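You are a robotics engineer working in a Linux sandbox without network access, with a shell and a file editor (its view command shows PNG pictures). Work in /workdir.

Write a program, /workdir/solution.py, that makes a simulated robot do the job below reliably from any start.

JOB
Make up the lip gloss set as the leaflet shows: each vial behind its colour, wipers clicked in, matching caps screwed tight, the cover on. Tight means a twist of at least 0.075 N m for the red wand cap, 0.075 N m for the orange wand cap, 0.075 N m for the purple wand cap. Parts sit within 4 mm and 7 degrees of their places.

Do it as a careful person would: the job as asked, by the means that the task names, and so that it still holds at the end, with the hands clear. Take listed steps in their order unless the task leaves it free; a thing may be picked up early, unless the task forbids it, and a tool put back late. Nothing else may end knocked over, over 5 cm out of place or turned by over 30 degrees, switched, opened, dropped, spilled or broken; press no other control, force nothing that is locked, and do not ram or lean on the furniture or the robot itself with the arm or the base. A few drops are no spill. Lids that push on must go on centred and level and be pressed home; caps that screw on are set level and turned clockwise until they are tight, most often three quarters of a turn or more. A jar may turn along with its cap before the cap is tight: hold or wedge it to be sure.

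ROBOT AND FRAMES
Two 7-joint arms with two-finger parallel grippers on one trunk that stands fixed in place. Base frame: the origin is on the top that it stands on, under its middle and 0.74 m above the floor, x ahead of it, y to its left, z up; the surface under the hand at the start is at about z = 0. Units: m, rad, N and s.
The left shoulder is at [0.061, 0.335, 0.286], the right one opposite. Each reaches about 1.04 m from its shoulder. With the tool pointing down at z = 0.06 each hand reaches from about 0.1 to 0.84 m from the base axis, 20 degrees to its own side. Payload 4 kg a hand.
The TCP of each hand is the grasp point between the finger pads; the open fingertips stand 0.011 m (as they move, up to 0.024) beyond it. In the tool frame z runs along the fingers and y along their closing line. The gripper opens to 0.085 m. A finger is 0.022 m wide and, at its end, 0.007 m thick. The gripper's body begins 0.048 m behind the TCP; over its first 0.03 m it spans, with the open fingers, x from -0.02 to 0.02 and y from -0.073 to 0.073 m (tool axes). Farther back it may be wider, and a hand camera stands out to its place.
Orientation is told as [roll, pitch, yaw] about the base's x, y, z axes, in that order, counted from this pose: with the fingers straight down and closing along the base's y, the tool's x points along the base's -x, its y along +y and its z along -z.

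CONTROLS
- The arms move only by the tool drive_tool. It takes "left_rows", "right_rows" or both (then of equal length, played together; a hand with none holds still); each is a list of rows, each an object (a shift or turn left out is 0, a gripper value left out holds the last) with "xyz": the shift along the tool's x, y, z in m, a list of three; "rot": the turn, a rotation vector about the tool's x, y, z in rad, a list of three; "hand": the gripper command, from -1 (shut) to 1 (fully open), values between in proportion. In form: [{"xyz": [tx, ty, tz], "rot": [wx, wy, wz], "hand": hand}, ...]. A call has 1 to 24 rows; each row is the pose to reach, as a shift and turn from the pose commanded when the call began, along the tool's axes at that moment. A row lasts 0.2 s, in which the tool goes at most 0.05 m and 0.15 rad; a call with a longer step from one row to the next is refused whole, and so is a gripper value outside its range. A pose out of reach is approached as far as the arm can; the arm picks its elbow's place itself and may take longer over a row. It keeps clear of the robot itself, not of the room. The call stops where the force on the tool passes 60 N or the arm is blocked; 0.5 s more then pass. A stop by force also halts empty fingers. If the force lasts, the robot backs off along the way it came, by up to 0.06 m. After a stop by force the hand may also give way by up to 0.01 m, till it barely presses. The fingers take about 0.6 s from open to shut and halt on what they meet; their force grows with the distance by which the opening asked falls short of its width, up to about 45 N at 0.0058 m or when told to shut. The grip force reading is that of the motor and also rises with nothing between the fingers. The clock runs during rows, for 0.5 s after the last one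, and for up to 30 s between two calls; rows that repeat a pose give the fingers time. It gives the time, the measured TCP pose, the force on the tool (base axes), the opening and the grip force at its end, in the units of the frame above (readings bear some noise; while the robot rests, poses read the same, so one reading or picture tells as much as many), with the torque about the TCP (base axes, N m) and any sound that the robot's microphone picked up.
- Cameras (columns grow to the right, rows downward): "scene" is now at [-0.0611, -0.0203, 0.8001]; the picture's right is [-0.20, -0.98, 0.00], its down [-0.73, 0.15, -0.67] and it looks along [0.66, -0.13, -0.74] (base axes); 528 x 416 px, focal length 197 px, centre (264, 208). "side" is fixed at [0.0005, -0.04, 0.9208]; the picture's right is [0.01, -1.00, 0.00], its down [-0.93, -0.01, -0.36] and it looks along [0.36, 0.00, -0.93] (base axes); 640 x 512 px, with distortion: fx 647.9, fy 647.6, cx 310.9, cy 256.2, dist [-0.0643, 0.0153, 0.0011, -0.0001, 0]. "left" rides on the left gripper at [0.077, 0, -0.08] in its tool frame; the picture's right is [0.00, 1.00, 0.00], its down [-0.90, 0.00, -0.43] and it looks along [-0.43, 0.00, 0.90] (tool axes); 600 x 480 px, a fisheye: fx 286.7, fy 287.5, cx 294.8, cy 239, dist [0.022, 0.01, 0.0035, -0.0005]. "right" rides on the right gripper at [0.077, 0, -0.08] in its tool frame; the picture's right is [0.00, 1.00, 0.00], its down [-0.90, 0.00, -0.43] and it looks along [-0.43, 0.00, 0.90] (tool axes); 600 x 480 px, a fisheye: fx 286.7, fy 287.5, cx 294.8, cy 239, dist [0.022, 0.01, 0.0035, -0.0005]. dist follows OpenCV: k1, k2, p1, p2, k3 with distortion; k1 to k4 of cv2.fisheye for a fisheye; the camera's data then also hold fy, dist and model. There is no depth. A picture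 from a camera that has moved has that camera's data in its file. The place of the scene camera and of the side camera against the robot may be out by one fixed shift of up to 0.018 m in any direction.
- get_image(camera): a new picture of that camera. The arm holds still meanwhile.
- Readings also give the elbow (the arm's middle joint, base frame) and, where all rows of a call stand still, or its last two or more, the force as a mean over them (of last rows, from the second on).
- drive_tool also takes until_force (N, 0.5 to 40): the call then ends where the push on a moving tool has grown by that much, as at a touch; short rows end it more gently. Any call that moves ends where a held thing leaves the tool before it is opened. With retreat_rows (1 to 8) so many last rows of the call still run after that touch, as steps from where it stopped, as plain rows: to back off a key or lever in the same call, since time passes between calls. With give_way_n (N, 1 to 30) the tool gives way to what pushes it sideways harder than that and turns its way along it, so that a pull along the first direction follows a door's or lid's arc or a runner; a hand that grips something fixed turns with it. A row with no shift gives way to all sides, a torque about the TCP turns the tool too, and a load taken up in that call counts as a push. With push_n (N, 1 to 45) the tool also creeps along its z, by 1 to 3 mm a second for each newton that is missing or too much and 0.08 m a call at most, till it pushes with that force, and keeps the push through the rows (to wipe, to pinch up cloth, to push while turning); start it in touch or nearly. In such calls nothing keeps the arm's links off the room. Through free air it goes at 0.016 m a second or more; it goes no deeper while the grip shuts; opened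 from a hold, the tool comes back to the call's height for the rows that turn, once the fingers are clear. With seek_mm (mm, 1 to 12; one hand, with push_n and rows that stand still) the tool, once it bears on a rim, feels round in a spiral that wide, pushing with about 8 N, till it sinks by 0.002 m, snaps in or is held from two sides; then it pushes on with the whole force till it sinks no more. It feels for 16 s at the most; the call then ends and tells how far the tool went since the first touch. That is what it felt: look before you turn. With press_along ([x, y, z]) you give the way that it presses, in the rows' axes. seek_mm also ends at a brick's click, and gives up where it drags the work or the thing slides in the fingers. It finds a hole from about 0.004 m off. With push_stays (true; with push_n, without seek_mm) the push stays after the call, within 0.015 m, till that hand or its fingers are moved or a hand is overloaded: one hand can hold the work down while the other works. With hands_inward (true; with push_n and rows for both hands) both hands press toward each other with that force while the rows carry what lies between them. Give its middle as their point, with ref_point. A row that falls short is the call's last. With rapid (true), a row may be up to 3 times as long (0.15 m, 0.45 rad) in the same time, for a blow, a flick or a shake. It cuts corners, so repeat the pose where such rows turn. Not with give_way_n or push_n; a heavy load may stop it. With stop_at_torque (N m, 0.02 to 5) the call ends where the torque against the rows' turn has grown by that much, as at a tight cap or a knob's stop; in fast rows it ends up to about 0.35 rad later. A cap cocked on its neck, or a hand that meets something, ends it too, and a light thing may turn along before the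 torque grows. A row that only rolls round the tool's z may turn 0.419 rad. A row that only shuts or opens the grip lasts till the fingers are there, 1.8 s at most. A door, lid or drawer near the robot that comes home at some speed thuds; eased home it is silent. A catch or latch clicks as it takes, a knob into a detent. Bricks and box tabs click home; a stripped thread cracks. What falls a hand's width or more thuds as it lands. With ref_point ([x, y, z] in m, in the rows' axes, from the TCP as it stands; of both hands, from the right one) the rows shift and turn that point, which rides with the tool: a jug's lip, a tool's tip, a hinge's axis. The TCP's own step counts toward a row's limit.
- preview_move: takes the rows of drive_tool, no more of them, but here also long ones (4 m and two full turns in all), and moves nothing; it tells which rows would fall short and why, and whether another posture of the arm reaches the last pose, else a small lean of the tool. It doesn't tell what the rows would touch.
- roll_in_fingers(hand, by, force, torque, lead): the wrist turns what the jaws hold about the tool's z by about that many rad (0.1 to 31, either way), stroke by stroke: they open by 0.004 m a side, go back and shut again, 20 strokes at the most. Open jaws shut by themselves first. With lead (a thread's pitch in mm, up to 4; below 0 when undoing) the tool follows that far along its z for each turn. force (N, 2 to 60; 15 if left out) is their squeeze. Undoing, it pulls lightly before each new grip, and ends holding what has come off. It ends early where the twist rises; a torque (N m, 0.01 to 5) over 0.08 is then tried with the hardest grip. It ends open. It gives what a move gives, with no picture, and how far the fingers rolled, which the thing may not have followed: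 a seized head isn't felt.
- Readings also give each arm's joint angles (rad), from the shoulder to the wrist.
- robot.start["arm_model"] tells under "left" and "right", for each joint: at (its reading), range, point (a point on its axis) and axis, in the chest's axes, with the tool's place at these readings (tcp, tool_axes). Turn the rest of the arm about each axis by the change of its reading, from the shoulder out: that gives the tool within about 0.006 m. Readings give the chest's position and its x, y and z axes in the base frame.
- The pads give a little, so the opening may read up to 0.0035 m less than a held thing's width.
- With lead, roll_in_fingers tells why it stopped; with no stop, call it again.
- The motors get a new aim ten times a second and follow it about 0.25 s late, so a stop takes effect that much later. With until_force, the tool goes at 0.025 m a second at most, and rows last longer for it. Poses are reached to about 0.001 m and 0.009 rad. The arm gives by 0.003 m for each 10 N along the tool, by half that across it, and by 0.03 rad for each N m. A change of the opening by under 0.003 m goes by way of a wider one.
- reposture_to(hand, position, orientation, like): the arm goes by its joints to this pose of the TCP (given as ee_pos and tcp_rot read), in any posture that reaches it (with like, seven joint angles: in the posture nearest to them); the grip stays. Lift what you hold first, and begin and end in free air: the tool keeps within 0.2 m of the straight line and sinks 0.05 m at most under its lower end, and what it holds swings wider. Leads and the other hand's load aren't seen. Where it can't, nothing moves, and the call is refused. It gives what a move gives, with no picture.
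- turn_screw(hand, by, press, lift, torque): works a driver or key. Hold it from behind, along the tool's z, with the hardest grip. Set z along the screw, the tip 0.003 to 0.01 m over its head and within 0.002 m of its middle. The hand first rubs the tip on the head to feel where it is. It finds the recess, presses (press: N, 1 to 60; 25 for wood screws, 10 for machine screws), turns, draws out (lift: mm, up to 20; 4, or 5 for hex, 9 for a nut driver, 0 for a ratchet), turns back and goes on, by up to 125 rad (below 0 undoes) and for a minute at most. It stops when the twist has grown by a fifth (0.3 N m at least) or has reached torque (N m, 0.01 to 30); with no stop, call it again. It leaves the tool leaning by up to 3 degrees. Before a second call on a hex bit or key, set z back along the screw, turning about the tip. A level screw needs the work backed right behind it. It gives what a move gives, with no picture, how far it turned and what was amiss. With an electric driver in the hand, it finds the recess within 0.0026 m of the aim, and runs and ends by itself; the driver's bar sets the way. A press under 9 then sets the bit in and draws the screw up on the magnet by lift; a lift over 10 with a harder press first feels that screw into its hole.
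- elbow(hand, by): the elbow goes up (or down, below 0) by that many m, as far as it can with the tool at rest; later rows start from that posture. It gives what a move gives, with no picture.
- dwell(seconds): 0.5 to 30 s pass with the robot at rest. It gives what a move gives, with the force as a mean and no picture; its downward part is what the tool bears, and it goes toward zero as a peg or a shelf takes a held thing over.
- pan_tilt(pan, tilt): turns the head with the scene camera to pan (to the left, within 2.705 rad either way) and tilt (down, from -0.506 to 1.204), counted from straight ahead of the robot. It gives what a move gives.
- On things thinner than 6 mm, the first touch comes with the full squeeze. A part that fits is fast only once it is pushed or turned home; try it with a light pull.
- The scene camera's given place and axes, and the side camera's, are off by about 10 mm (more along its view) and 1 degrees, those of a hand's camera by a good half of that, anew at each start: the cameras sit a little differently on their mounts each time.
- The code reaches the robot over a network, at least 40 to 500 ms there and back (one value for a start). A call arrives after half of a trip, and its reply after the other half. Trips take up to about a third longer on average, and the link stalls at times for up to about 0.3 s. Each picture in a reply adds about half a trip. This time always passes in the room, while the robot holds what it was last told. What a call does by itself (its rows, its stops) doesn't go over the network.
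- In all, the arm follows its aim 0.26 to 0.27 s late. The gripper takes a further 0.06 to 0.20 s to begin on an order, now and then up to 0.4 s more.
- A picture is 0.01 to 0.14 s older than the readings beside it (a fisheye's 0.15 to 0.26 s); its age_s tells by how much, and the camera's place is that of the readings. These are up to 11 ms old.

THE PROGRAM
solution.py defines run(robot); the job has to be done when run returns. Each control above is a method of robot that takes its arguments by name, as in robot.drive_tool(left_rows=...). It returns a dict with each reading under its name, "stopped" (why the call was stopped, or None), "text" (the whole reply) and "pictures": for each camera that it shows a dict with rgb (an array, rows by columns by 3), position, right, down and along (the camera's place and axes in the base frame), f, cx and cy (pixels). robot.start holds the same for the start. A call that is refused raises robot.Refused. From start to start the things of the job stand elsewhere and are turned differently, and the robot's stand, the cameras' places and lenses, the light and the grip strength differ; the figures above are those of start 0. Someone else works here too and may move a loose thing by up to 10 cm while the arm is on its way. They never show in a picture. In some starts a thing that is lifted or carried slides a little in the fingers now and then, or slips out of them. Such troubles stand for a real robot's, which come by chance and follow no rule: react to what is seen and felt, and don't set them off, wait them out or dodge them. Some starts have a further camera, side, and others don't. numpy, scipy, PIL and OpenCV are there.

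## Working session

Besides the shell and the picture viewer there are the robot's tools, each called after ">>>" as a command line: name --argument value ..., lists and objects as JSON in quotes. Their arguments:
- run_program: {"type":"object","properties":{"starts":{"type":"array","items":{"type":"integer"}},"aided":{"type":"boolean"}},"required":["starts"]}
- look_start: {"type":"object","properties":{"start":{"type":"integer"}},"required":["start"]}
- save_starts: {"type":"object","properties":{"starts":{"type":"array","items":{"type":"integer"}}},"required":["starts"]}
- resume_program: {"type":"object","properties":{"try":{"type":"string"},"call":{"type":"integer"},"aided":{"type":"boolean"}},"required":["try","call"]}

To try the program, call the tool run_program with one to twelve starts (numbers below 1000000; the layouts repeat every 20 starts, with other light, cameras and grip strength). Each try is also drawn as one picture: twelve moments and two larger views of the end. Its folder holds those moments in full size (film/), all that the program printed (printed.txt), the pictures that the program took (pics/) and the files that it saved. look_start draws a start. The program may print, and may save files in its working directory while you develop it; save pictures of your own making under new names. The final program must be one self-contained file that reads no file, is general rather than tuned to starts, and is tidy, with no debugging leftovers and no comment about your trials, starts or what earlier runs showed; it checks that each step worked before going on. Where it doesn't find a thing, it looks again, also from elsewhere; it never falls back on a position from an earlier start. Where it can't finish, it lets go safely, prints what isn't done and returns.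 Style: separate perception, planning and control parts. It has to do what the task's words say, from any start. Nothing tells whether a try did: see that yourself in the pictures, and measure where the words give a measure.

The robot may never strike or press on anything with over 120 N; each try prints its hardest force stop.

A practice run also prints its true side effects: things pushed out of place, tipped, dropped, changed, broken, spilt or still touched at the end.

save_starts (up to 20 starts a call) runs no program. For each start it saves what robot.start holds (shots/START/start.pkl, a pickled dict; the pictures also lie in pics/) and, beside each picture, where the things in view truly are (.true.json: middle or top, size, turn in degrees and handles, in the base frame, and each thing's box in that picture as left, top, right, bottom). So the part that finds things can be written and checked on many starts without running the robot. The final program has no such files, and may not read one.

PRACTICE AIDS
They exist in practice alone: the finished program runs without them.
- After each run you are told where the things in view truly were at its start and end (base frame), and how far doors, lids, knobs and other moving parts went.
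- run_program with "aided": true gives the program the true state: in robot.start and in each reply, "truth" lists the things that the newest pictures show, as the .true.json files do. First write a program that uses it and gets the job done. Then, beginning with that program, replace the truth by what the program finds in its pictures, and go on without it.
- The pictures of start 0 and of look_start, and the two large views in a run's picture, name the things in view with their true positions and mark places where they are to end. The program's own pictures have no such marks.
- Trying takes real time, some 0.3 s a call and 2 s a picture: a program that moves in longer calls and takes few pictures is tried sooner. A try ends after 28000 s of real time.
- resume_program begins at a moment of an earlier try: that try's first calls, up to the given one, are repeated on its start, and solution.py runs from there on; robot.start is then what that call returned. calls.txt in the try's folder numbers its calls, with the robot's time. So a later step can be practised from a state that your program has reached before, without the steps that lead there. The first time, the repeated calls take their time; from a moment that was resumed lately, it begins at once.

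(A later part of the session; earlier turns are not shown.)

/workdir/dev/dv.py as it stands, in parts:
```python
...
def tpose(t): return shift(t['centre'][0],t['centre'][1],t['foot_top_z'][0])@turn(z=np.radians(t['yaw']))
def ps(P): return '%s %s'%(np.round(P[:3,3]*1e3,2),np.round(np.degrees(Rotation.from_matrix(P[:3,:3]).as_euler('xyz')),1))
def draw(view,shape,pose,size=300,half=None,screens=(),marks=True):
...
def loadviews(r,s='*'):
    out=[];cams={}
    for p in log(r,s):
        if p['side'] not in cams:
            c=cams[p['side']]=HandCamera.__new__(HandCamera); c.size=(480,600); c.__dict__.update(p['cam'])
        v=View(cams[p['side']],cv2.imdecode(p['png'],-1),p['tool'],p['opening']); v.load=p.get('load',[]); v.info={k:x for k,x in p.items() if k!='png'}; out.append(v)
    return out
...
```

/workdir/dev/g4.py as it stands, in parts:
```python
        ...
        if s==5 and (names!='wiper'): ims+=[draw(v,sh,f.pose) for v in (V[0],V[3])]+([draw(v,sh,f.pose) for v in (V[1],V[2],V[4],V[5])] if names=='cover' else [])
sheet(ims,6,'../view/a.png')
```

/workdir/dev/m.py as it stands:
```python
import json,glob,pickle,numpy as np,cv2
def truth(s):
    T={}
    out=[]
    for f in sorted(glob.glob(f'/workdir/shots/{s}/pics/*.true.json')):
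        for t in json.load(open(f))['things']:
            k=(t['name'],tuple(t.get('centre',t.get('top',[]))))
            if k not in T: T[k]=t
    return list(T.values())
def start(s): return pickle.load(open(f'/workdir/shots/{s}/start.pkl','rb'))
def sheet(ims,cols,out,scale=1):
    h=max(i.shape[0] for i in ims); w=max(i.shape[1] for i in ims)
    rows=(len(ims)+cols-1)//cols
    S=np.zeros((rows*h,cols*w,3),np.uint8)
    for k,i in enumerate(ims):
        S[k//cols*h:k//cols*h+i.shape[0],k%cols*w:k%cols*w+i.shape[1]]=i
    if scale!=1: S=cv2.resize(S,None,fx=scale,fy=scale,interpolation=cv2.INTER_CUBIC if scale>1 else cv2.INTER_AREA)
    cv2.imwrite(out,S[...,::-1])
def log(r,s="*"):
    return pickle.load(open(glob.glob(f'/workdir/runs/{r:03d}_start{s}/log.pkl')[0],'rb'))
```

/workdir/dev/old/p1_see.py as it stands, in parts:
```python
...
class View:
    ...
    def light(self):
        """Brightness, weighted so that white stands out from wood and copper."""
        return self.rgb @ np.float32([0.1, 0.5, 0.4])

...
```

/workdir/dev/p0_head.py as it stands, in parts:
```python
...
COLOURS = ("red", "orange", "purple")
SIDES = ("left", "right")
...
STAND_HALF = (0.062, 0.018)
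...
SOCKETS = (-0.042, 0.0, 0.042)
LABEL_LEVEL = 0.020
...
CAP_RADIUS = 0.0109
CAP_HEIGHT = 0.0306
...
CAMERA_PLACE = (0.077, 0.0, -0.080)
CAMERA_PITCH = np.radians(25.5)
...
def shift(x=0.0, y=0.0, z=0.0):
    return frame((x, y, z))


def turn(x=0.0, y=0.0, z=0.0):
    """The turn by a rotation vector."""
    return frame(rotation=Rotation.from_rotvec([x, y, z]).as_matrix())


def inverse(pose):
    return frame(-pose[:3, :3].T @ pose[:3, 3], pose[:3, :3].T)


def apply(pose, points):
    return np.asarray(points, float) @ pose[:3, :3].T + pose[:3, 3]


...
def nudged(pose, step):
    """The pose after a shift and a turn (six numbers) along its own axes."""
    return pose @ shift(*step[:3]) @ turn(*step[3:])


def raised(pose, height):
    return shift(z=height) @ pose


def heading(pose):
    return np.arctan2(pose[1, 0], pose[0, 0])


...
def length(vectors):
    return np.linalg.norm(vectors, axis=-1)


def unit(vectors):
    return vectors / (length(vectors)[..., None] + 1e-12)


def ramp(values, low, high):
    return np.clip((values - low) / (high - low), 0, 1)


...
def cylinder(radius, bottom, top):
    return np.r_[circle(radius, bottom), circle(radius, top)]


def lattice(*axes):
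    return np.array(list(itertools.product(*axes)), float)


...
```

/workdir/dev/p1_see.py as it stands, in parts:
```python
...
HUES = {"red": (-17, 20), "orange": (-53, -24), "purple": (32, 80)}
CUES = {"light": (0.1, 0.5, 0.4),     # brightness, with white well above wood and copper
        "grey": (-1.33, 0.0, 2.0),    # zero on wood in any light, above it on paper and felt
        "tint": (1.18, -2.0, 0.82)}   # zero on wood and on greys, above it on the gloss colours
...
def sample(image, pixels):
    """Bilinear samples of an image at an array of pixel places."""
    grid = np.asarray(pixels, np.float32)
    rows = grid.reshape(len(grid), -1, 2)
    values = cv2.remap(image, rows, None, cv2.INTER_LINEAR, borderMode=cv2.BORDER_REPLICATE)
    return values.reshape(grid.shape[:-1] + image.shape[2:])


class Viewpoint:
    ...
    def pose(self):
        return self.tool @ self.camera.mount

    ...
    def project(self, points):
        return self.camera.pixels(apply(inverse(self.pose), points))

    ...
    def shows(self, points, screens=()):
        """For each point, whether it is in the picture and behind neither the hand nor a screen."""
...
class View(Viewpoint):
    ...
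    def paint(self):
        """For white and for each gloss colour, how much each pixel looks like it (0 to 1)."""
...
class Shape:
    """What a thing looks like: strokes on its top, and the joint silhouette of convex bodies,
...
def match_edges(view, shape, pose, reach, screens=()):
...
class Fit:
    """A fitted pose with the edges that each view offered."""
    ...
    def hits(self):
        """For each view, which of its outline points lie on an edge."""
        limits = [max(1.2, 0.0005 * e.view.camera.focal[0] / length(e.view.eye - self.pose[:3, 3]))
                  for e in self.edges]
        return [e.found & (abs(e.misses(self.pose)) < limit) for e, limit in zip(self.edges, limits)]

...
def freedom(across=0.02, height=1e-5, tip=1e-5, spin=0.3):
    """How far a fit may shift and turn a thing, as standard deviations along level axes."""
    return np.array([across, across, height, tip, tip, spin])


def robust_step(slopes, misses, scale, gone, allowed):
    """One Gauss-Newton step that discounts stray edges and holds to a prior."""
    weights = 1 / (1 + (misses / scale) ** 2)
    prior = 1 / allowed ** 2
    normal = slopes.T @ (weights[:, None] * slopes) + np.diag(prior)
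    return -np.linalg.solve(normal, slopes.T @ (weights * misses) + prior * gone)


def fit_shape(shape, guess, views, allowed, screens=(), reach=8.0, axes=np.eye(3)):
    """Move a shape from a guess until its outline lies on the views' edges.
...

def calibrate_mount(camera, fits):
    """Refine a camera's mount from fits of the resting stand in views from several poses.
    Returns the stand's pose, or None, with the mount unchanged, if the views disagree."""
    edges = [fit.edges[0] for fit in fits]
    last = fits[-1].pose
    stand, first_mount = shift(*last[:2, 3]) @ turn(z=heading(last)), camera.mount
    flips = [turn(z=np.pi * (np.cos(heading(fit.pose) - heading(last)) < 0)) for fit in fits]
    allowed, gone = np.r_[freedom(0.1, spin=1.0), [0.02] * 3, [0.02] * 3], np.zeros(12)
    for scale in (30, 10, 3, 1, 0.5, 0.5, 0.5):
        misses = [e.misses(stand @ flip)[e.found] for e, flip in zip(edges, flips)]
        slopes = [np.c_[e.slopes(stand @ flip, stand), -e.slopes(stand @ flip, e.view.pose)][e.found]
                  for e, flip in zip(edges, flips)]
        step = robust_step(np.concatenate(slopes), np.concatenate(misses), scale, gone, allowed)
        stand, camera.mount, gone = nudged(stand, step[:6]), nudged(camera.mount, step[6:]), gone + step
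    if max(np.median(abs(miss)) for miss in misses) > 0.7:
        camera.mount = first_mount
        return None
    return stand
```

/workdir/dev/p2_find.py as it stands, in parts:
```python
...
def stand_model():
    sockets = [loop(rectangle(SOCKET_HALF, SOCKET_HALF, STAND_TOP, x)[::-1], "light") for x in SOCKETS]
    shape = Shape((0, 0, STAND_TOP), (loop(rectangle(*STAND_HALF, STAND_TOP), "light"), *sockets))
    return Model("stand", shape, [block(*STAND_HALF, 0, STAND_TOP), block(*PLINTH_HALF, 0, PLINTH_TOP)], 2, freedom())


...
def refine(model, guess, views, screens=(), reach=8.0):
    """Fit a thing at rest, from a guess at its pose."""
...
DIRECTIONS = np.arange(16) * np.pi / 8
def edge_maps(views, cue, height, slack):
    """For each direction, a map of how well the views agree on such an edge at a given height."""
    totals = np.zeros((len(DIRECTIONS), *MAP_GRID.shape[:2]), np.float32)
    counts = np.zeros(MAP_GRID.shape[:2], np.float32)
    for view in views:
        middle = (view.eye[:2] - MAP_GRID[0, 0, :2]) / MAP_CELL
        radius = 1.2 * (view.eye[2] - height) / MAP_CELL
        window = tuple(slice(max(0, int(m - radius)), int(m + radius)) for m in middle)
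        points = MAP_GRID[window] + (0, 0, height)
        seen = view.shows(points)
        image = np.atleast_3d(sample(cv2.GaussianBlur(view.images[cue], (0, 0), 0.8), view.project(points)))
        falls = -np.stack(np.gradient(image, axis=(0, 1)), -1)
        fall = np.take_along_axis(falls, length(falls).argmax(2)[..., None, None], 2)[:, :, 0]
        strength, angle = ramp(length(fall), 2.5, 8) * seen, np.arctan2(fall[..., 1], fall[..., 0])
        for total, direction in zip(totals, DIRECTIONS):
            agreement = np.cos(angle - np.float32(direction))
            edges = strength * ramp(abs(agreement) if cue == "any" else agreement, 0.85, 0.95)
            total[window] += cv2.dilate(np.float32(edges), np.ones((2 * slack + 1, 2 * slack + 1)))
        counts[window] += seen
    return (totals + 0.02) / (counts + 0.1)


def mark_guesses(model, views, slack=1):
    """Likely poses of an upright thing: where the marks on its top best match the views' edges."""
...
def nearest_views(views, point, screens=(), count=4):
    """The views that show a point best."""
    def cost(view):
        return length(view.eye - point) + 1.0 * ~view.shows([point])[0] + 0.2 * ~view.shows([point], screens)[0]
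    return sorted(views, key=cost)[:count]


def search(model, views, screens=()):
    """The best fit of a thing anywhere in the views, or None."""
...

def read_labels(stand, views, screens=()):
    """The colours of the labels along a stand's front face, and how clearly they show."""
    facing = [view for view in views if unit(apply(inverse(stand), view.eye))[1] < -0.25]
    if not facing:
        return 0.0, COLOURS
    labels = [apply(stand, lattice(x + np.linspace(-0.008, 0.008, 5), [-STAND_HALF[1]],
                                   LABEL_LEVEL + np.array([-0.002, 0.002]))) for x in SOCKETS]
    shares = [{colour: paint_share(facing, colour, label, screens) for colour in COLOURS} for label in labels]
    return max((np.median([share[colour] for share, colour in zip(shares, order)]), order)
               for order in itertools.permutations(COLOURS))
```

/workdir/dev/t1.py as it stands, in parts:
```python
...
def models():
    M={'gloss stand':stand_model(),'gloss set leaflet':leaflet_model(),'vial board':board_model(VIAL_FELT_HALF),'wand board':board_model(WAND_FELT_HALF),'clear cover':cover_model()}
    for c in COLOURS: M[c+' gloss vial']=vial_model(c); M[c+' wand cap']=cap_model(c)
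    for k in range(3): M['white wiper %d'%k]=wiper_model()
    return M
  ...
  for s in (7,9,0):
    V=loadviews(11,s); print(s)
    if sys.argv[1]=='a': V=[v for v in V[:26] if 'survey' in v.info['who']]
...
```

View /workdir/view/a.png

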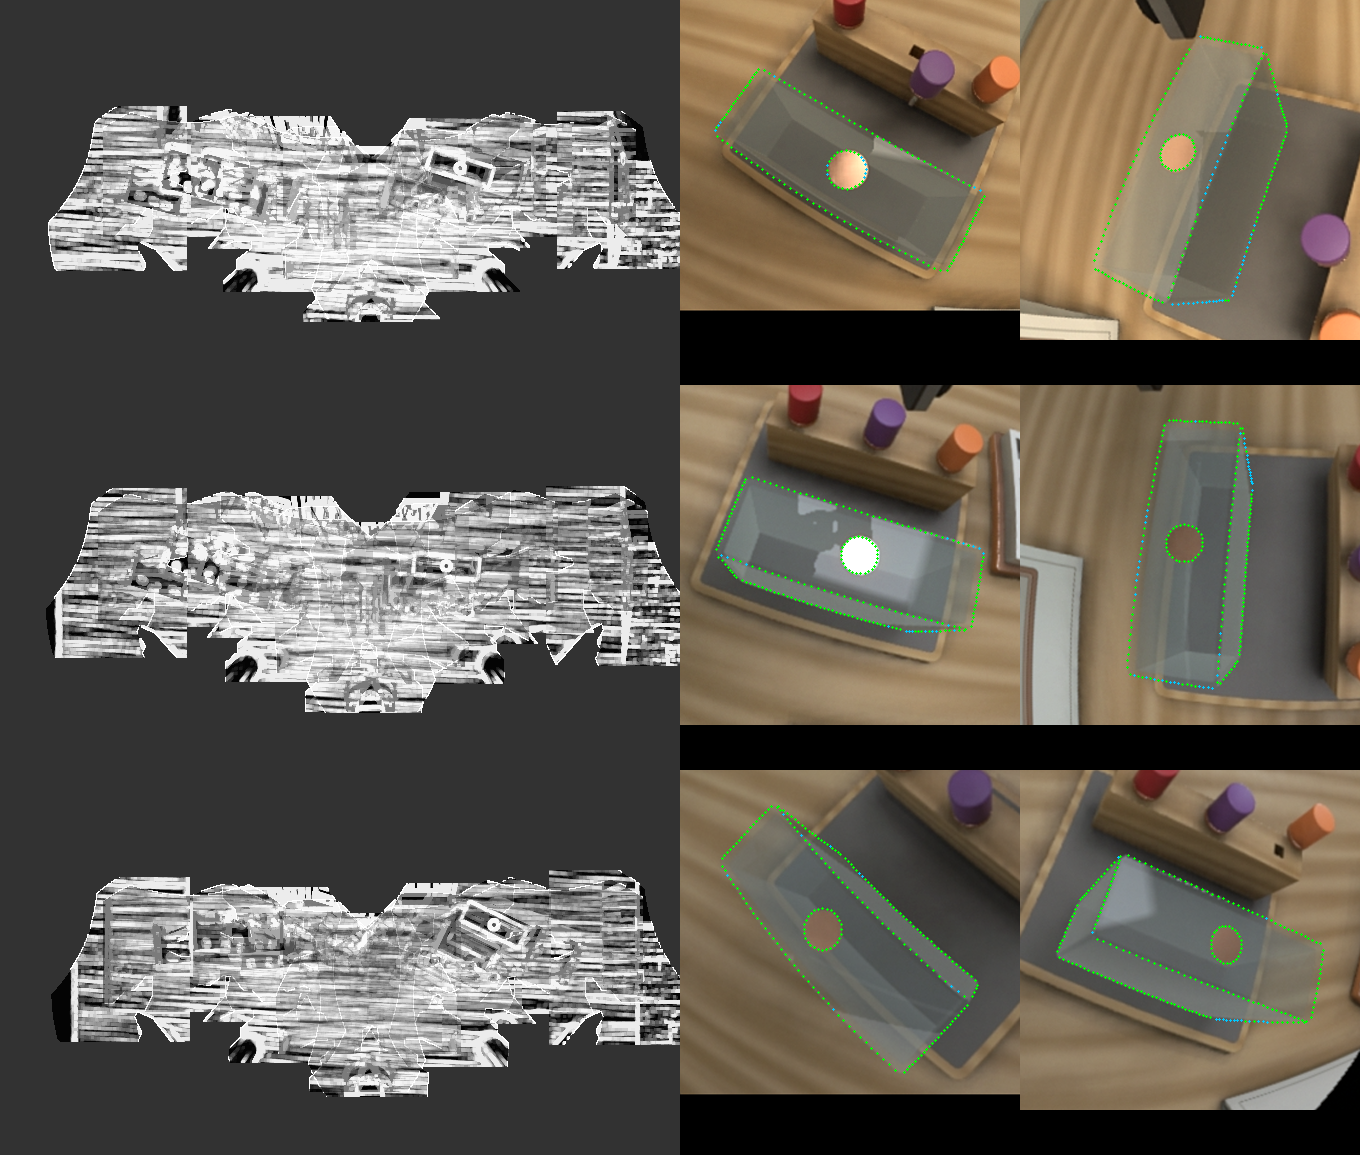

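```bash
cd /workdir/dev; python3 - <<'E'
s=open('p2_find.py').read()
a=s.index('        image = np.atleast_3d('); b=s.index('        counts[window] += seen')
s=s[:a]+'''        smooth = cv2.GaussianBlur(view.images["grey" if cue == "any" else cue], (0, 0), 1.0)
        fall = -np.stack(np.gradient(sample(smooth, view.project(points))), -1)
        strength, angle = ramp(length(fall), 2, 7) * seen, np.arctan2(fall[..., 1], fall[..., 0])
        for total, direction in zip(totals, DIRECTIONS):
            agreement = np.cos(angle - np.float32(direction))
            edges = strength * ramp(abs(agreement) if cue == "any" else agreement, 0.85, 0.95)
            total[window] += seen * cv2.dilate(np.float32(edges), np.ones((2 * slack + 1, 2 * slack + 1)))
'''+s[b:]
a=s.index('def read_labels')
s=s[:a]+'''def read_labels(stand, views, screens=()):
    """How clearly labels show on a stand's front face, and their colours from left to right.
    They are compared with the white between them, which lies in the same light."""
    places = sorted((*SOCKETS, SOCKETS[0] / 2, SOCKETS[2] / 2))
    points = apply(stand, [lattice(x + np.linspace(-0.005, 0.005, 5), [-STAND_HALF[1]], [LABEL_LEVEL])
                           for x in places])
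    facing = [view for view in views
              if unit(apply(inverse(stand), view.eye))[1] < -0.22 and view.shows(points, screens).all()]
    if not facing:
        return 0.0, None
    logs = np.log(np.median([sample(view.rgb, view.project(points)).mean(1) for view in facing], 0) + 3)
    labels = logs[::2] - logs[1::2].mean(0)
    red, blue = (labels[:, [0, 2]] - labels[:, [1]]).T
    by_hue = sorted(COLOURS, key=HUES.get)
    return np.median(red + 0.48 * blue), [by_hue[rank] for rank in np.arctan2(blue, red).argsort().argsort()]


'''
open('p2_find.py','w').write(s)
s=open('p1_see.py').read()
a=s.index('def calibrate_mount')
s=s[:a]+'''def calibrate_mount(camera, shape, fits):
    """Refine a camera's mount from fits of the resting stand in single views from several poses.
    Returns the stand's pose, or None, with the mount unchanged, if the views disagree."""
    stand, first_mount = shift(*fits[-1].pose[:2, 3]) @ turn(z=heading(fits[-1].pose)), camera.mount
    flips = [turn(z=np.pi * (np.cos(heading(fit.pose) - heading(stand)) < 0)) for fit in fits]
    edges = [match_edges(fit.edges[0].view, shape, fit.pose @ flip, 2) for fit, flip in zip(fits, flips)]
    allowed, gone = np.r_[freedom(0.1, spin=1.0), [0.02] * 6], np.zeros(12)
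    for scale in (30, 10, 3, 1, 0.7, 0.5, 0.5, 0.5):
        misses = np.concatenate([e.misses(stand)[e.found] for e in edges])
        slopes = np.concatenate([np.c_[e.slopes(stand, stand), -e.slopes(stand, e.view.pose)][e.found]
                                 for e in edges])
        step = robust_step(slopes, misses, scale, gone, allowed)
        stand, camera.mount, gone = nudged(stand, step[:6]), nudged(camera.mount, step[6:]), gone + step
        if scale <= 1:
            edges = [match_edges(e.view, shape, stand, 3) for e in edges]
    if min(hits.sum() / max(len(hits), 1) for hits in Fit(stand, edges).hits) < 0.5:
        camera.mount = first_mount
        return None
    return stand


'''
open('p1_see.py','w').write(s)
E
cat >> dv.py <<'E'
def recal(V,sel):
    m=stand_model()
    for side in SIDES:
        W=[v for v in sel if v.info['side']==side]
        if not W: continue
        W[0].camera.mount=shift(*CAMERA_PLACE) @ turn(y=-CAMERA_PITCH) @ turn(z=np.pi / 2)
        fits=[fit_shape(m.standing,mark_guesses(m,[v])[0],[v],freedom(height=.01,tip=.02)) for v in W]
        r=calibrate_mount(W[0].camera,m.standing,fits); print('cal',side,np.round([f.support for f in fits],2),ps(r),ps(W[0].camera.mount))
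E
sed -i "s/    V=loadviews(11,s); print(s)/    V=loadviews(11,s); print(s); recal(V,[v for v in V if 'calib' in v.info['who']])/" t1.py
python3 t1.py a | grep -v -E "orange (g|w)|wiper [01]"
```

```text
7
cal left [0.1  0.42 0.11 0.15 0.38 0.04] [257.05 109.62  -0.  ] [ 0.  -0.   0.2] [ 80.14  -0.08 -73.79] [-26.    0.1  90.1]
cal right [0.04 0.08 0.36 0.39 0.32 0.07] [257.07 109.59   0.  ] [0.  0.  0.4] [ 76.37   0.33 -69.18] [-25.7   0.4  89.9]
   gloss stand        err [-0.13 -0.75 -0.  ] yaw 0.3/0 tilt 0.0/0 sup 0.88 wit 4 1.4s
      (np.float32(0.24291587), ['red', 'orange', 'purple']) (np.float32(-0.0010312842), ['orange', 'purple', 'red'])
   gloss set leaflet  err [2.32 4.16 0.  ] yaw -0.0/-90 tilt 0.0/0 sup 0.74 wit 3 1.3s
   vial board         err [-0.04 -0.59 -9.  ] yaw 75.4/-105 tilt 0.0/0 sup 0.90 wit 4 1.5s
   wand board         err [  0.07   0.03 -32.  ] yaw 72.7/-107 tilt 0.0/0 sup 0.82 wit 4 1.5s
   clear cover        err [-0.19  0.42  0.02] yaw 72.9/-107 tilt 0.1/0 sup 0.94 wit 4 1.7s
   red gloss vial     err [-0.3   0.07  0.15] yaw 76.3/-105 tilt 0.8/0 sup 0.81 wit 4 0.6s
   red wand cap       err [-0.24 -0.8  -0.48] yaw -0.0/-107 tilt 0.4/0 sup 0.60 wit 4 3.9s
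   purple gloss vial  err [-0.41  0.18 -1.2 ] yaw -1.0/177 tilt 0.7/0 sup 0.67 wit 4 6.1s
   purple wand cap    err [ 0.06 -1.47  0.21] yaw -0.0/-58 tilt 2.3/2 sup 0.61 wit 4 6.2s
   white wiper 2      err [-0.42  0.29 -0.22] yaw 0.0/101 tilt 0.3/0 sup 1.00 wit 4 2.0s
9
cal left [0.   0.38 0.   0.   0.   0.  ] [255.45   8.12  -0.  ] [-0.   0.   0.9] [ 82.95   0.86 -81.05] [-25.3   0.2  89.7]
cal right [0.47 0.47 0.18 0.02 0.1  0.67] [255.54   7.97   0.  ] [-0.   0.   0.5] [ 77.97   2.46 -87.03] [-25.3  -0.   89.8]
   gloss stand        err [-0.37 -0.08  0.  ] yaw 0.7/-180 tilt 0.0/0 sup 0.77 wit 4 1.9s
      (np.float32(-0.048655108), ['orange', 'purple', 'red']) (np.float32(0.29221293), ['red', 'orange', 'purple'])
   gloss set leaflet  err [2.8  3.44 0.  ] yaw 1.2/-90 tilt 0.0/0 sup 0.64 wit 3 1.8s
   vial board         err [-0.23  0.66 -9.  ] yaw 72.5/-108 tilt 0.0/0 sup 0.75 wit 4 1.9s
   wand board         err [ 38.88 484.1  -32.  ] yaw 72.4/-95 tilt 0.0/0 sup 0.65 wit 4 1.7s
   clear cover        err [0.09 0.36 0.01] yaw 85.6/-95 tilt 0.2/0 sup 0.89 wit 4 2.5s
   red gloss vial     err [-1.48 -0.06 -0.38] yaw -15.6/-108 tilt 0.5/0 sup 0.67 wit 3 5.5s
   red wand cap       err [-1.35  0.3  -1.18] yaw 0.1/-95 tilt 2.0/0 sup 0.53 wit 3 5.3s
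   purple gloss vial  err [-0.67  1.49 -2.62] yaw 72.6/-108 tilt 1.7/0 sup 0.62 wit 3 5.2s
   purple wand cap    err [ 1.26  0.36 -0.43] yaw -0.0/-95 tilt 0.9/0 sup 0.53 wit 4 4.3s
   white wiper 2      err [-0.51 -0.01 -0.49] yaw 0.0/-108 tilt 0.2/0 sup 0.84 wit 4 1.9s
0
cal left [0.   0.3  0.14 0.17 0.14 0.  ] [430.81  26.3    0.  ] [  0.    0.  142.8] [ 73.84   1.9  -74.93] [-26.   -0.3  90. ]
cal right [0.76 0.45 0.31 0.85 0.32 0.47] [430.96  26.31  -0.  ] [  0.    0.  142.9] [ 80.44  -2.22 -82.55] [-25.9   0.3  89.7]
   gloss stand        err [ 0.02 -0.02  0.  ] yaw 142.9/143 tilt 0.0/0 sup 1.00 wit 4 1.6s
      (0.0, None) (np.float32(0.0014071846), ['purple', 'red', 'orange'])
   gloss set leaflet  err [ 6.02  3.16 -0.  ] yaw 0.5/-90 tilt 0.0/0 sup 0.84 wit 4 1.5s
   vial board         err [ 0.55  0.58 -9.  ] yaw 94.0/-86 tilt 0.0/0 sup 0.86 wit 4 2.0s
   wand board         err [  0.03  -0.37 -32.  ] yaw 64.3/-116 tilt 0.0/0 sup 0.79 wit 4 1.8s
   clear cover        err [0.38 0.12 0.37] yaw 64.2/-116 tilt 0.1/0 sup 0.93 wit 4 1.9s
   red gloss vial     err [ 0.35  0.04 -0.33] yaw 4.4/-86 tilt 1.2/0 sup 0.82 wit 4 0.6s
   red wand cap       err [-0.06 -0.04 -0.51] yaw -0.0/-116 tilt 0.4/0 sup 0.71 wit 4 3.6s
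   purple gloss vial  err [ 0.4  -0.9  -1.91] yaw 3.4/-86 tilt 0.3/0 sup 0.69 wit 3 5.2s
   purple wand cap    err [ 0.17 -0.57 -0.39] yaw 0.0/-116 tilt 0.5/0 sup 0.66 wit 4 4.3s
   white wiper 2      err [-0.35 -0.71 -0.34] yaw 0.0/-143 tilt 0.3/0 sup 1.00 wit 4 1.7s
```

```bash
cd /workdir/dev; python3 - <<'E'
from t1 import *
ims=[]
s=9
V=loadviews(11,s); recal(V,[v for v in V if 'calib' in v.info['who']]); A=V[:26]; V=[v for v in V[:26] if 'survey' in v.info['who']]; T={t['name']:t for v in V for t in v.info['truth']}
M=models()
for v in A:
    f=refine(M['gloss stand'],tpose(T['gloss stand']),[v]); print(v.info['side'],v.info['who'],v.info['call'],ps(f.pose),'%.2f'%f.support,len(f.hits[0]))
for n in('gloss stand','red gloss vial','purple gloss vial','red wand cap','purple wand cap'):
    f=search(M[n],V)
    for e,h in zip(f.edges,f.hits):
        im=draw(e.view,M[n].standing,f.pose,260); cv2.putText(im,'%s %d %.2f'%(e.view.info['side'][0],e.view.info['call'],h.mean() if len(h) else 0),(3,16),0,.55,(255,255,0)); ims.append(im)
sheet(ims,4,'../view/a.png')
E
```

```text
cal left [0.   0.38 0.   0.   0.   0.  ] [255.45   8.12  -0.  ] [-0.   0.   0.9] [ 82.95   0.86 -81.05] [-25.3   0.2  89.7]
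cal right [0.47 0.47 0.18 0.02 0.1  0.67] [255.54   7.97   0.  ] [-0.   0.   0.5] [ 77.97   2.46 -87.03] [-25.3  -0.   89.8]
left look 3 [256.   8.   0.] [   0.    0. -180.] 0.00 0
right look 6 [256.   8.   0.] [   0.    0. -180.] 0.00 0
right calib>look 9 [255.52   7.95  -0.  ] [   0.     0.  -179.5] 1.00 213
right calib>look 12 [255.43   8.08  -0.  ] [  -0.     0.  -179.6] 1.00 178
right calib>look 15 [255.61   7.95   0.  ] [  -0.     0.  -179.5] 0.98 213
right calib>look 18 [255.66   8.04  -0.  ] [  -0.    -0.  -179.4] 0.96 180
right calib>look 21 [255.62   7.94  -0.  ] [   0.    -0.  -179.5] 0.85 216
right calib>look 24 [255.34   7.98   0.  ] [  -0.    -0.  -179.4] 1.00 206
right survey>look 28 [255.4    7.88   0.  ] [  -0.    -0.  -179.9] 0.85 73
right survey>look 31 [255.58   7.7   -0.  ] [   0.     0.  -179.4] 1.00 124
right survey>look 34 [255.4    8.18  -0.  ] [  -0.     0.  -179.5] 0.62 186
right survey>look 37 [255.88   8.    -0.  ] [  -0.     0.  -179.3] 0.87 194
right survey>look 40 [256.   8.   0.] [   0.    0. -180.] 0.00 0
right survey>look 45 [256.   8.   0.] [   0.    0. -180.] 0.00 0
left calib>look 49 [255.39   8.     0.  ] [   0.    -0.  -179.1] 0.99 215
left calib>look 52 [255.26   8.87  -0.  ] [  -0.     0.  -179.8] 0.79 180
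left calib>look 55 [255.63   8.08  -0.  ] [   0.    -0.  -179.1] 0.96 214
left calib>look 58 [255.2    8.17   0.  ] [  -0.    -0.  -179.2] 0.94 178
left calib>look 61 [255.41   8.3   -0.  ] [  -0.    -0.  -179.1] 0.88 216
left calib>look 64 [255.56   8.    -0.  ] [  -0.    -0.  -179.1] 0.90 212
left survey>look 68 [257.81   6.64   0.  ] [   0.   -0. -179.] 1.00 80
left survey>look 71 [256.66   7.22   0.  ] [   0.    -0.  -179.1] 1.00 128
left survey>look 74 [255.46   7.8   -0.  ] [   0.     0.  -179.1] 0.64 190
left survey>look 77 [255.77   7.85  -0.  ] [  -0.    -0.  -179.3] 0.91 191
left survey>look 80 [257.01   8.26   0.  ] [   0.    -0.  -178.9] 1.00 44
left survey>look 85 [256.   8.   0.] [   0.    0. -180.] 0.00 0Traceback (most recent call last):
  File "<stdin>", line 10, in <module>
AttributeError: 'NoneType' object has no attribute 'edges'
```

View /workdir/view/a.png

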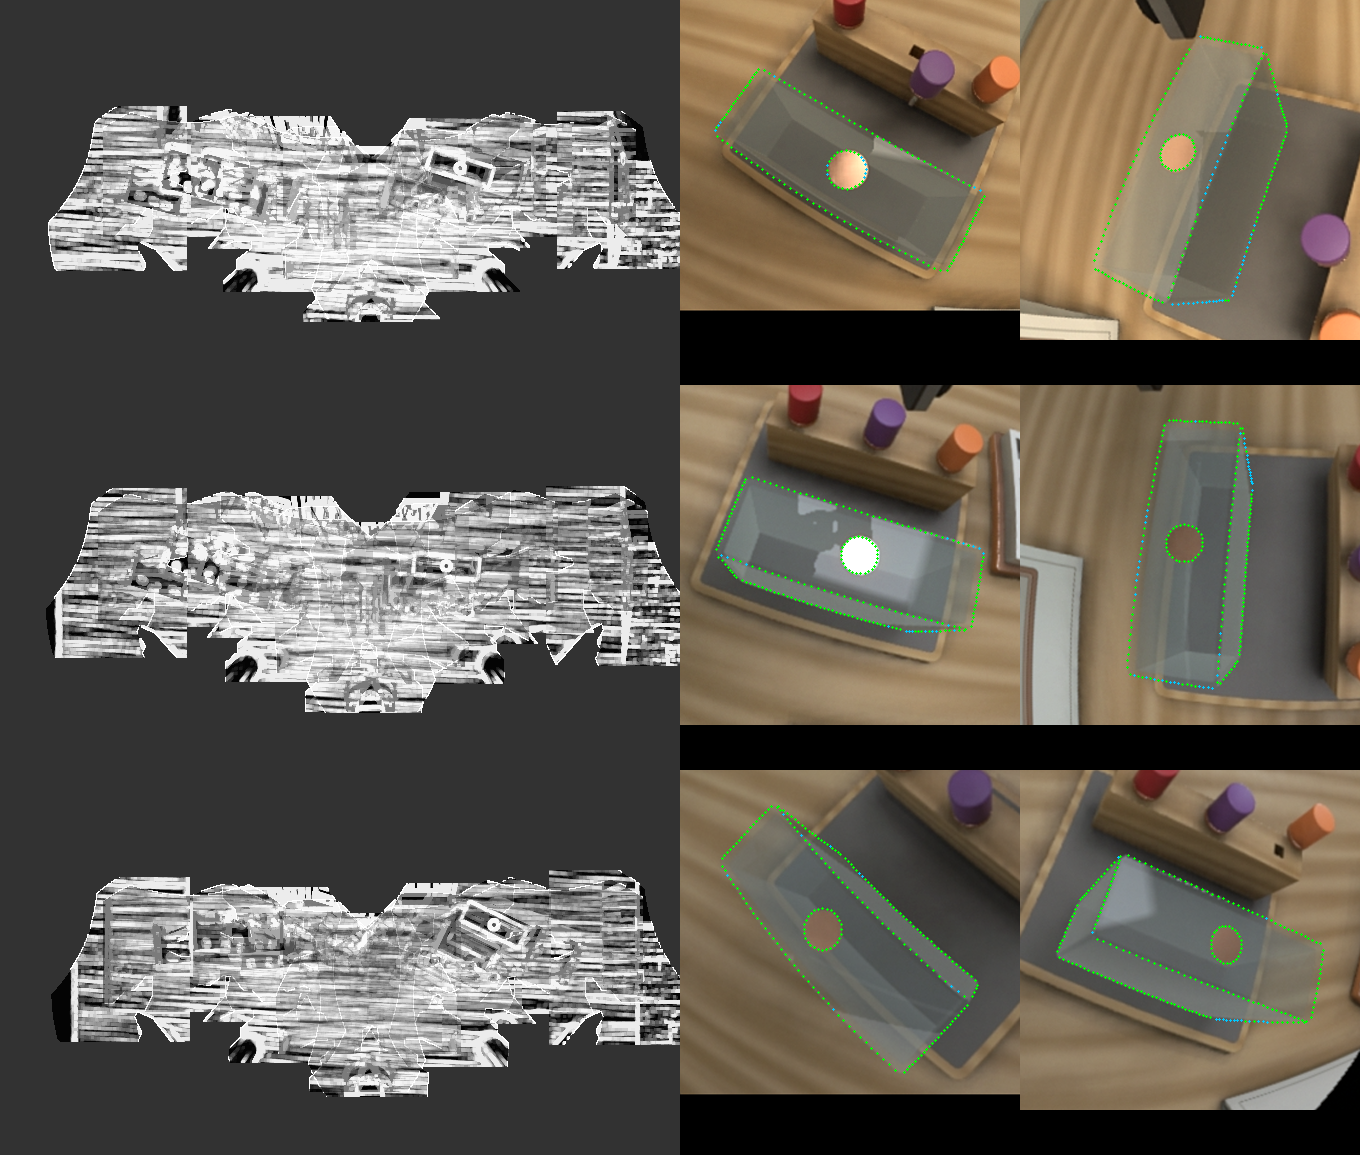

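```bash
cd /workdir/dev; python3 - <<'E'
from t1 import *
ims=[]
s=9
V=loadviews(11,s); recal(V,[v for v in V if 'calib' in v.info['who'] or v.info['call'] in (31,71,77,37)]); A=V[:26]; V=[v for v in V[:26] if 'survey' in v.info['who']]; T={t['name']:t for v in V for t in v.info['truth']}
M=models()
for n in('gloss stand','red gloss vial','purple gloss vial','red wand cap','purple wand cap'):
    g=tpose(T[n])
    if 'cap' in n: g=raised(g,.05)
    f=refine(M[n],g,nearest_views(V,g[:3,3]) if 'stand' not in n else [v for v in A if v.info['call'] in (34,52,74,21)])
    for e,h in zip(f.edges,f.hits):
        im=draw(e.view,M[n].standing,f.pose,260); cv2.putText(im,'%s %d %.2f'%(e.view.info['side'][0],e.view.info['call'],h.mean() if len(h) else 0),(3,16),0,.55,(255,255,0)); ims.append(im)
sheet(ims,4,'../view/a.png')
E
```

```text
cal left [0.  0.4 0.  0.  0.  0.  0.  0. ] [255.51   8.11   0.  ] [-0.   0.   0.6] [ 82.96   1.46 -80.82] [-25.4   0.1  90. ]
cal right [0.47 0.49 0.18 0.03 0.1  0.66 0.06 0.49] [255.56   7.97   0.  ] [-0.   0.   0.5] [ 78.     2.69 -87.02] [-25.3  -0.1  89.8]
```

View /workdir/view/a.png

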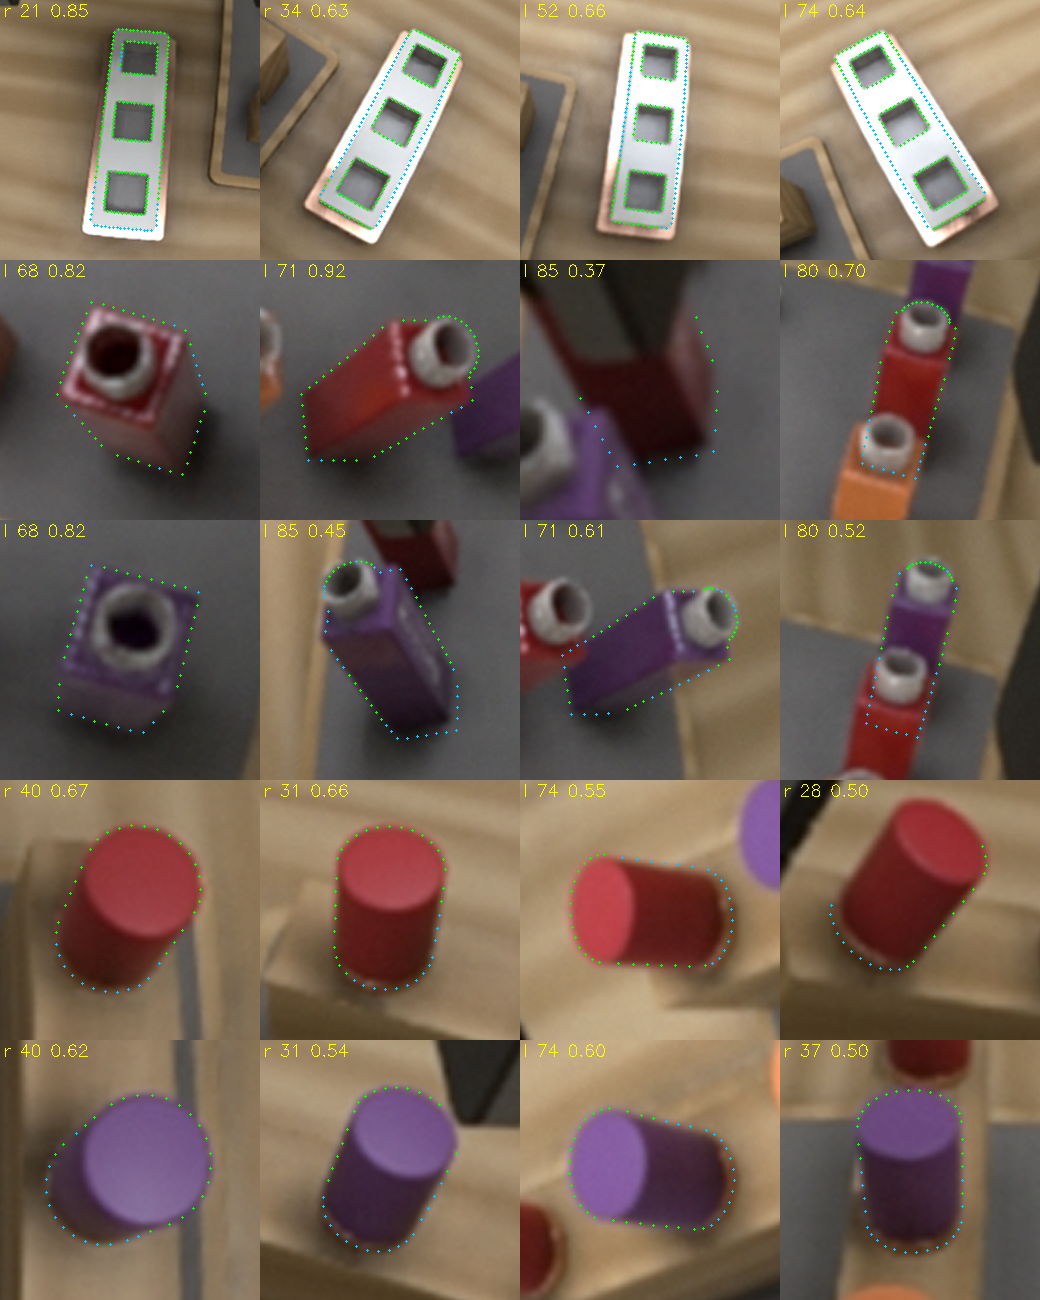

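```bash
cd /workdir/dev; python3 - <<'E'
from t1 import *
import matplotlib
E
python3 - <<'E'
import sys; sys.path.insert(0,'/workdir/dev')
from t1 import *
M=models()
for s in (9,0):
  V=loadviews(11,s)[:26]; T={t['name']:t for v in V for t in v.info['truth']}
  for n in('red wand cap','orange wand cap','purple wand cap'):
    g=raised(tpose(T[n]),.05); v=nearest_views([v for v in V if v.info['side']=='right'],g[:3,3])[0]
    sh=Shape((0,0,.015),bodies=((cylinder(CAP_RADIUS,0,CAP_HEIGHT),'any'),))
    f=fit_shape(sh,g,[v],freedom(spin=1e-5),reach=5); e=match_edges(v,sh,f.pose,2)
    px=v.project(apply(f.pose,e.points)); off=np.arange(-4,4.1,1)
    for name,sel in(('top',e.points[:,2]>.030),('side',(e.points[:,2]<.028)&(e.points[:,2]>.003))):
        if not sel.any(): continue
        P=sample(v.rgb,px[sel][:,None]+off[:,None]*e.normals[sel][:,None]).mean(0)
        print(s,n[:6],name,'miss %.2f'%np.median(e.misses(f.pose)[sel]),'G',np.round(P[:,1]),'tint',np.round(P@CUES['tint']),'paint',np.round(sample(v.paint[n.split()[0]],px[sel][:,None]+off[:,None]*e.normals[sel][:,None]).mean(0),1))
E
```

```text
9 red wa top miss 0.14 G [ 54.  54.  55.  67.  96. 121. 128. 128. 127.] tint [117. 116. 106.  83.  50.  22.   7.   2.   2.] paint [1.  1.  1.  1.  0.3 0.  0.  0.  0. ]
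9 red wa side miss 0.24 G [44. 44. 45. 52. 68. 80. 86. 89. 92.] tint [81. 76. 67. 52. 33. 17.  7.  4.  3.] paint [1.  0.9 0.8 0.6 0.3 0.2 0.  0.  0. ]
9 orange top miss 0.02 G [112. 113. 113. 109. 100.  92.  91.  92.  93.] tint [56. 55. 53. 45. 32. 18.  8.  5.  4.] paint [1.  1.  1.  1.  1.  0.7 0.2 0.  0. ]
9 orange side miss 0.37 G [95. 90. 85. 82. 78. 72. 71. 73. 74.] tint [47. 45. 40. 32. 22. 13.  7.  4.  3.] paint [1.  1.  1.  1.  0.9 0.6 0.2 0.  0. ]
9 purple top miss -0.01 G [ 90.  89.  86.  83.  92. 108. 114. 115. 114.] tint [75. 75. 71. 59. 39. 19.  8.  4.  3.] paint [1.  1.  1.  1.  0.5 0.1 0.  0.  0. ]
9 purple side miss -0.14 G [ 80.  72.  64.  64.  80.  96. 102. 103. 104.] tint [65. 60. 51. 38. 24. 12.  6.  4.  4.] paint [1.  0.9 0.9 0.6 0.1 0.  0.  0.  0. ]
0 red wa top miss 0.07 G [ 49.  49.  50.  61.  89. 114. 125. 127. 127.] tint [109. 108.  99.  79.  50.  23.   6.   0.  -1.] paint [1.  1.  1.  1.  0.4 0.  0.  0.  0. ]
0 red wa side miss 0.20 G [ 39.  40.  43.  53.  72.  90.  98. 101. 102.] tint [77. 74. 67. 53. 35. 17.  6.  2.  1.] paint [1.  1.  1.  0.8 0.2 0.  0.  0.  0. ]
0 orange top miss 0.09 G [108. 109. 108. 103.  90.  79.  77.  80.  81.] tint [54. 54. 51. 44. 31. 18.  8.  4.  3.] paint [1.  1.  1.  1.  1.  0.8 0.3 0.  0. ]
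0 orange side miss -0.12 G [118. 118. 116. 107.  87.  69.  61.  63.  64.] tint [55. 55. 54. 48. 36. 20.  9.  3.  1.] paint [1.  1.  1.  1.  1.  1.  0.5 0.  0. ]
0 purple top miss 0.11 G [ 66.  66.  66.  71.  85.  98. 104. 105. 106.] tint [65. 65. 60. 48. 31. 16.  7.  4.  3.] paint [1.  1.  1.  1.  0.3 0.  0.  0.  0. ]
0 purple side miss -0.03 G [54. 53. 53. 57. 67. 78. 82. 82. 83.] tint [48. 46. 42. 34. 23. 12.  6.  3.  2.] paint [1.  1.  0.9 0.7 0.2 0.  0.  0.  0. ]Traceback (most recent call last):
  File "<stdin>", line 2, in <module>
ModuleNotFoundError: No module named 'matplotlib'
```

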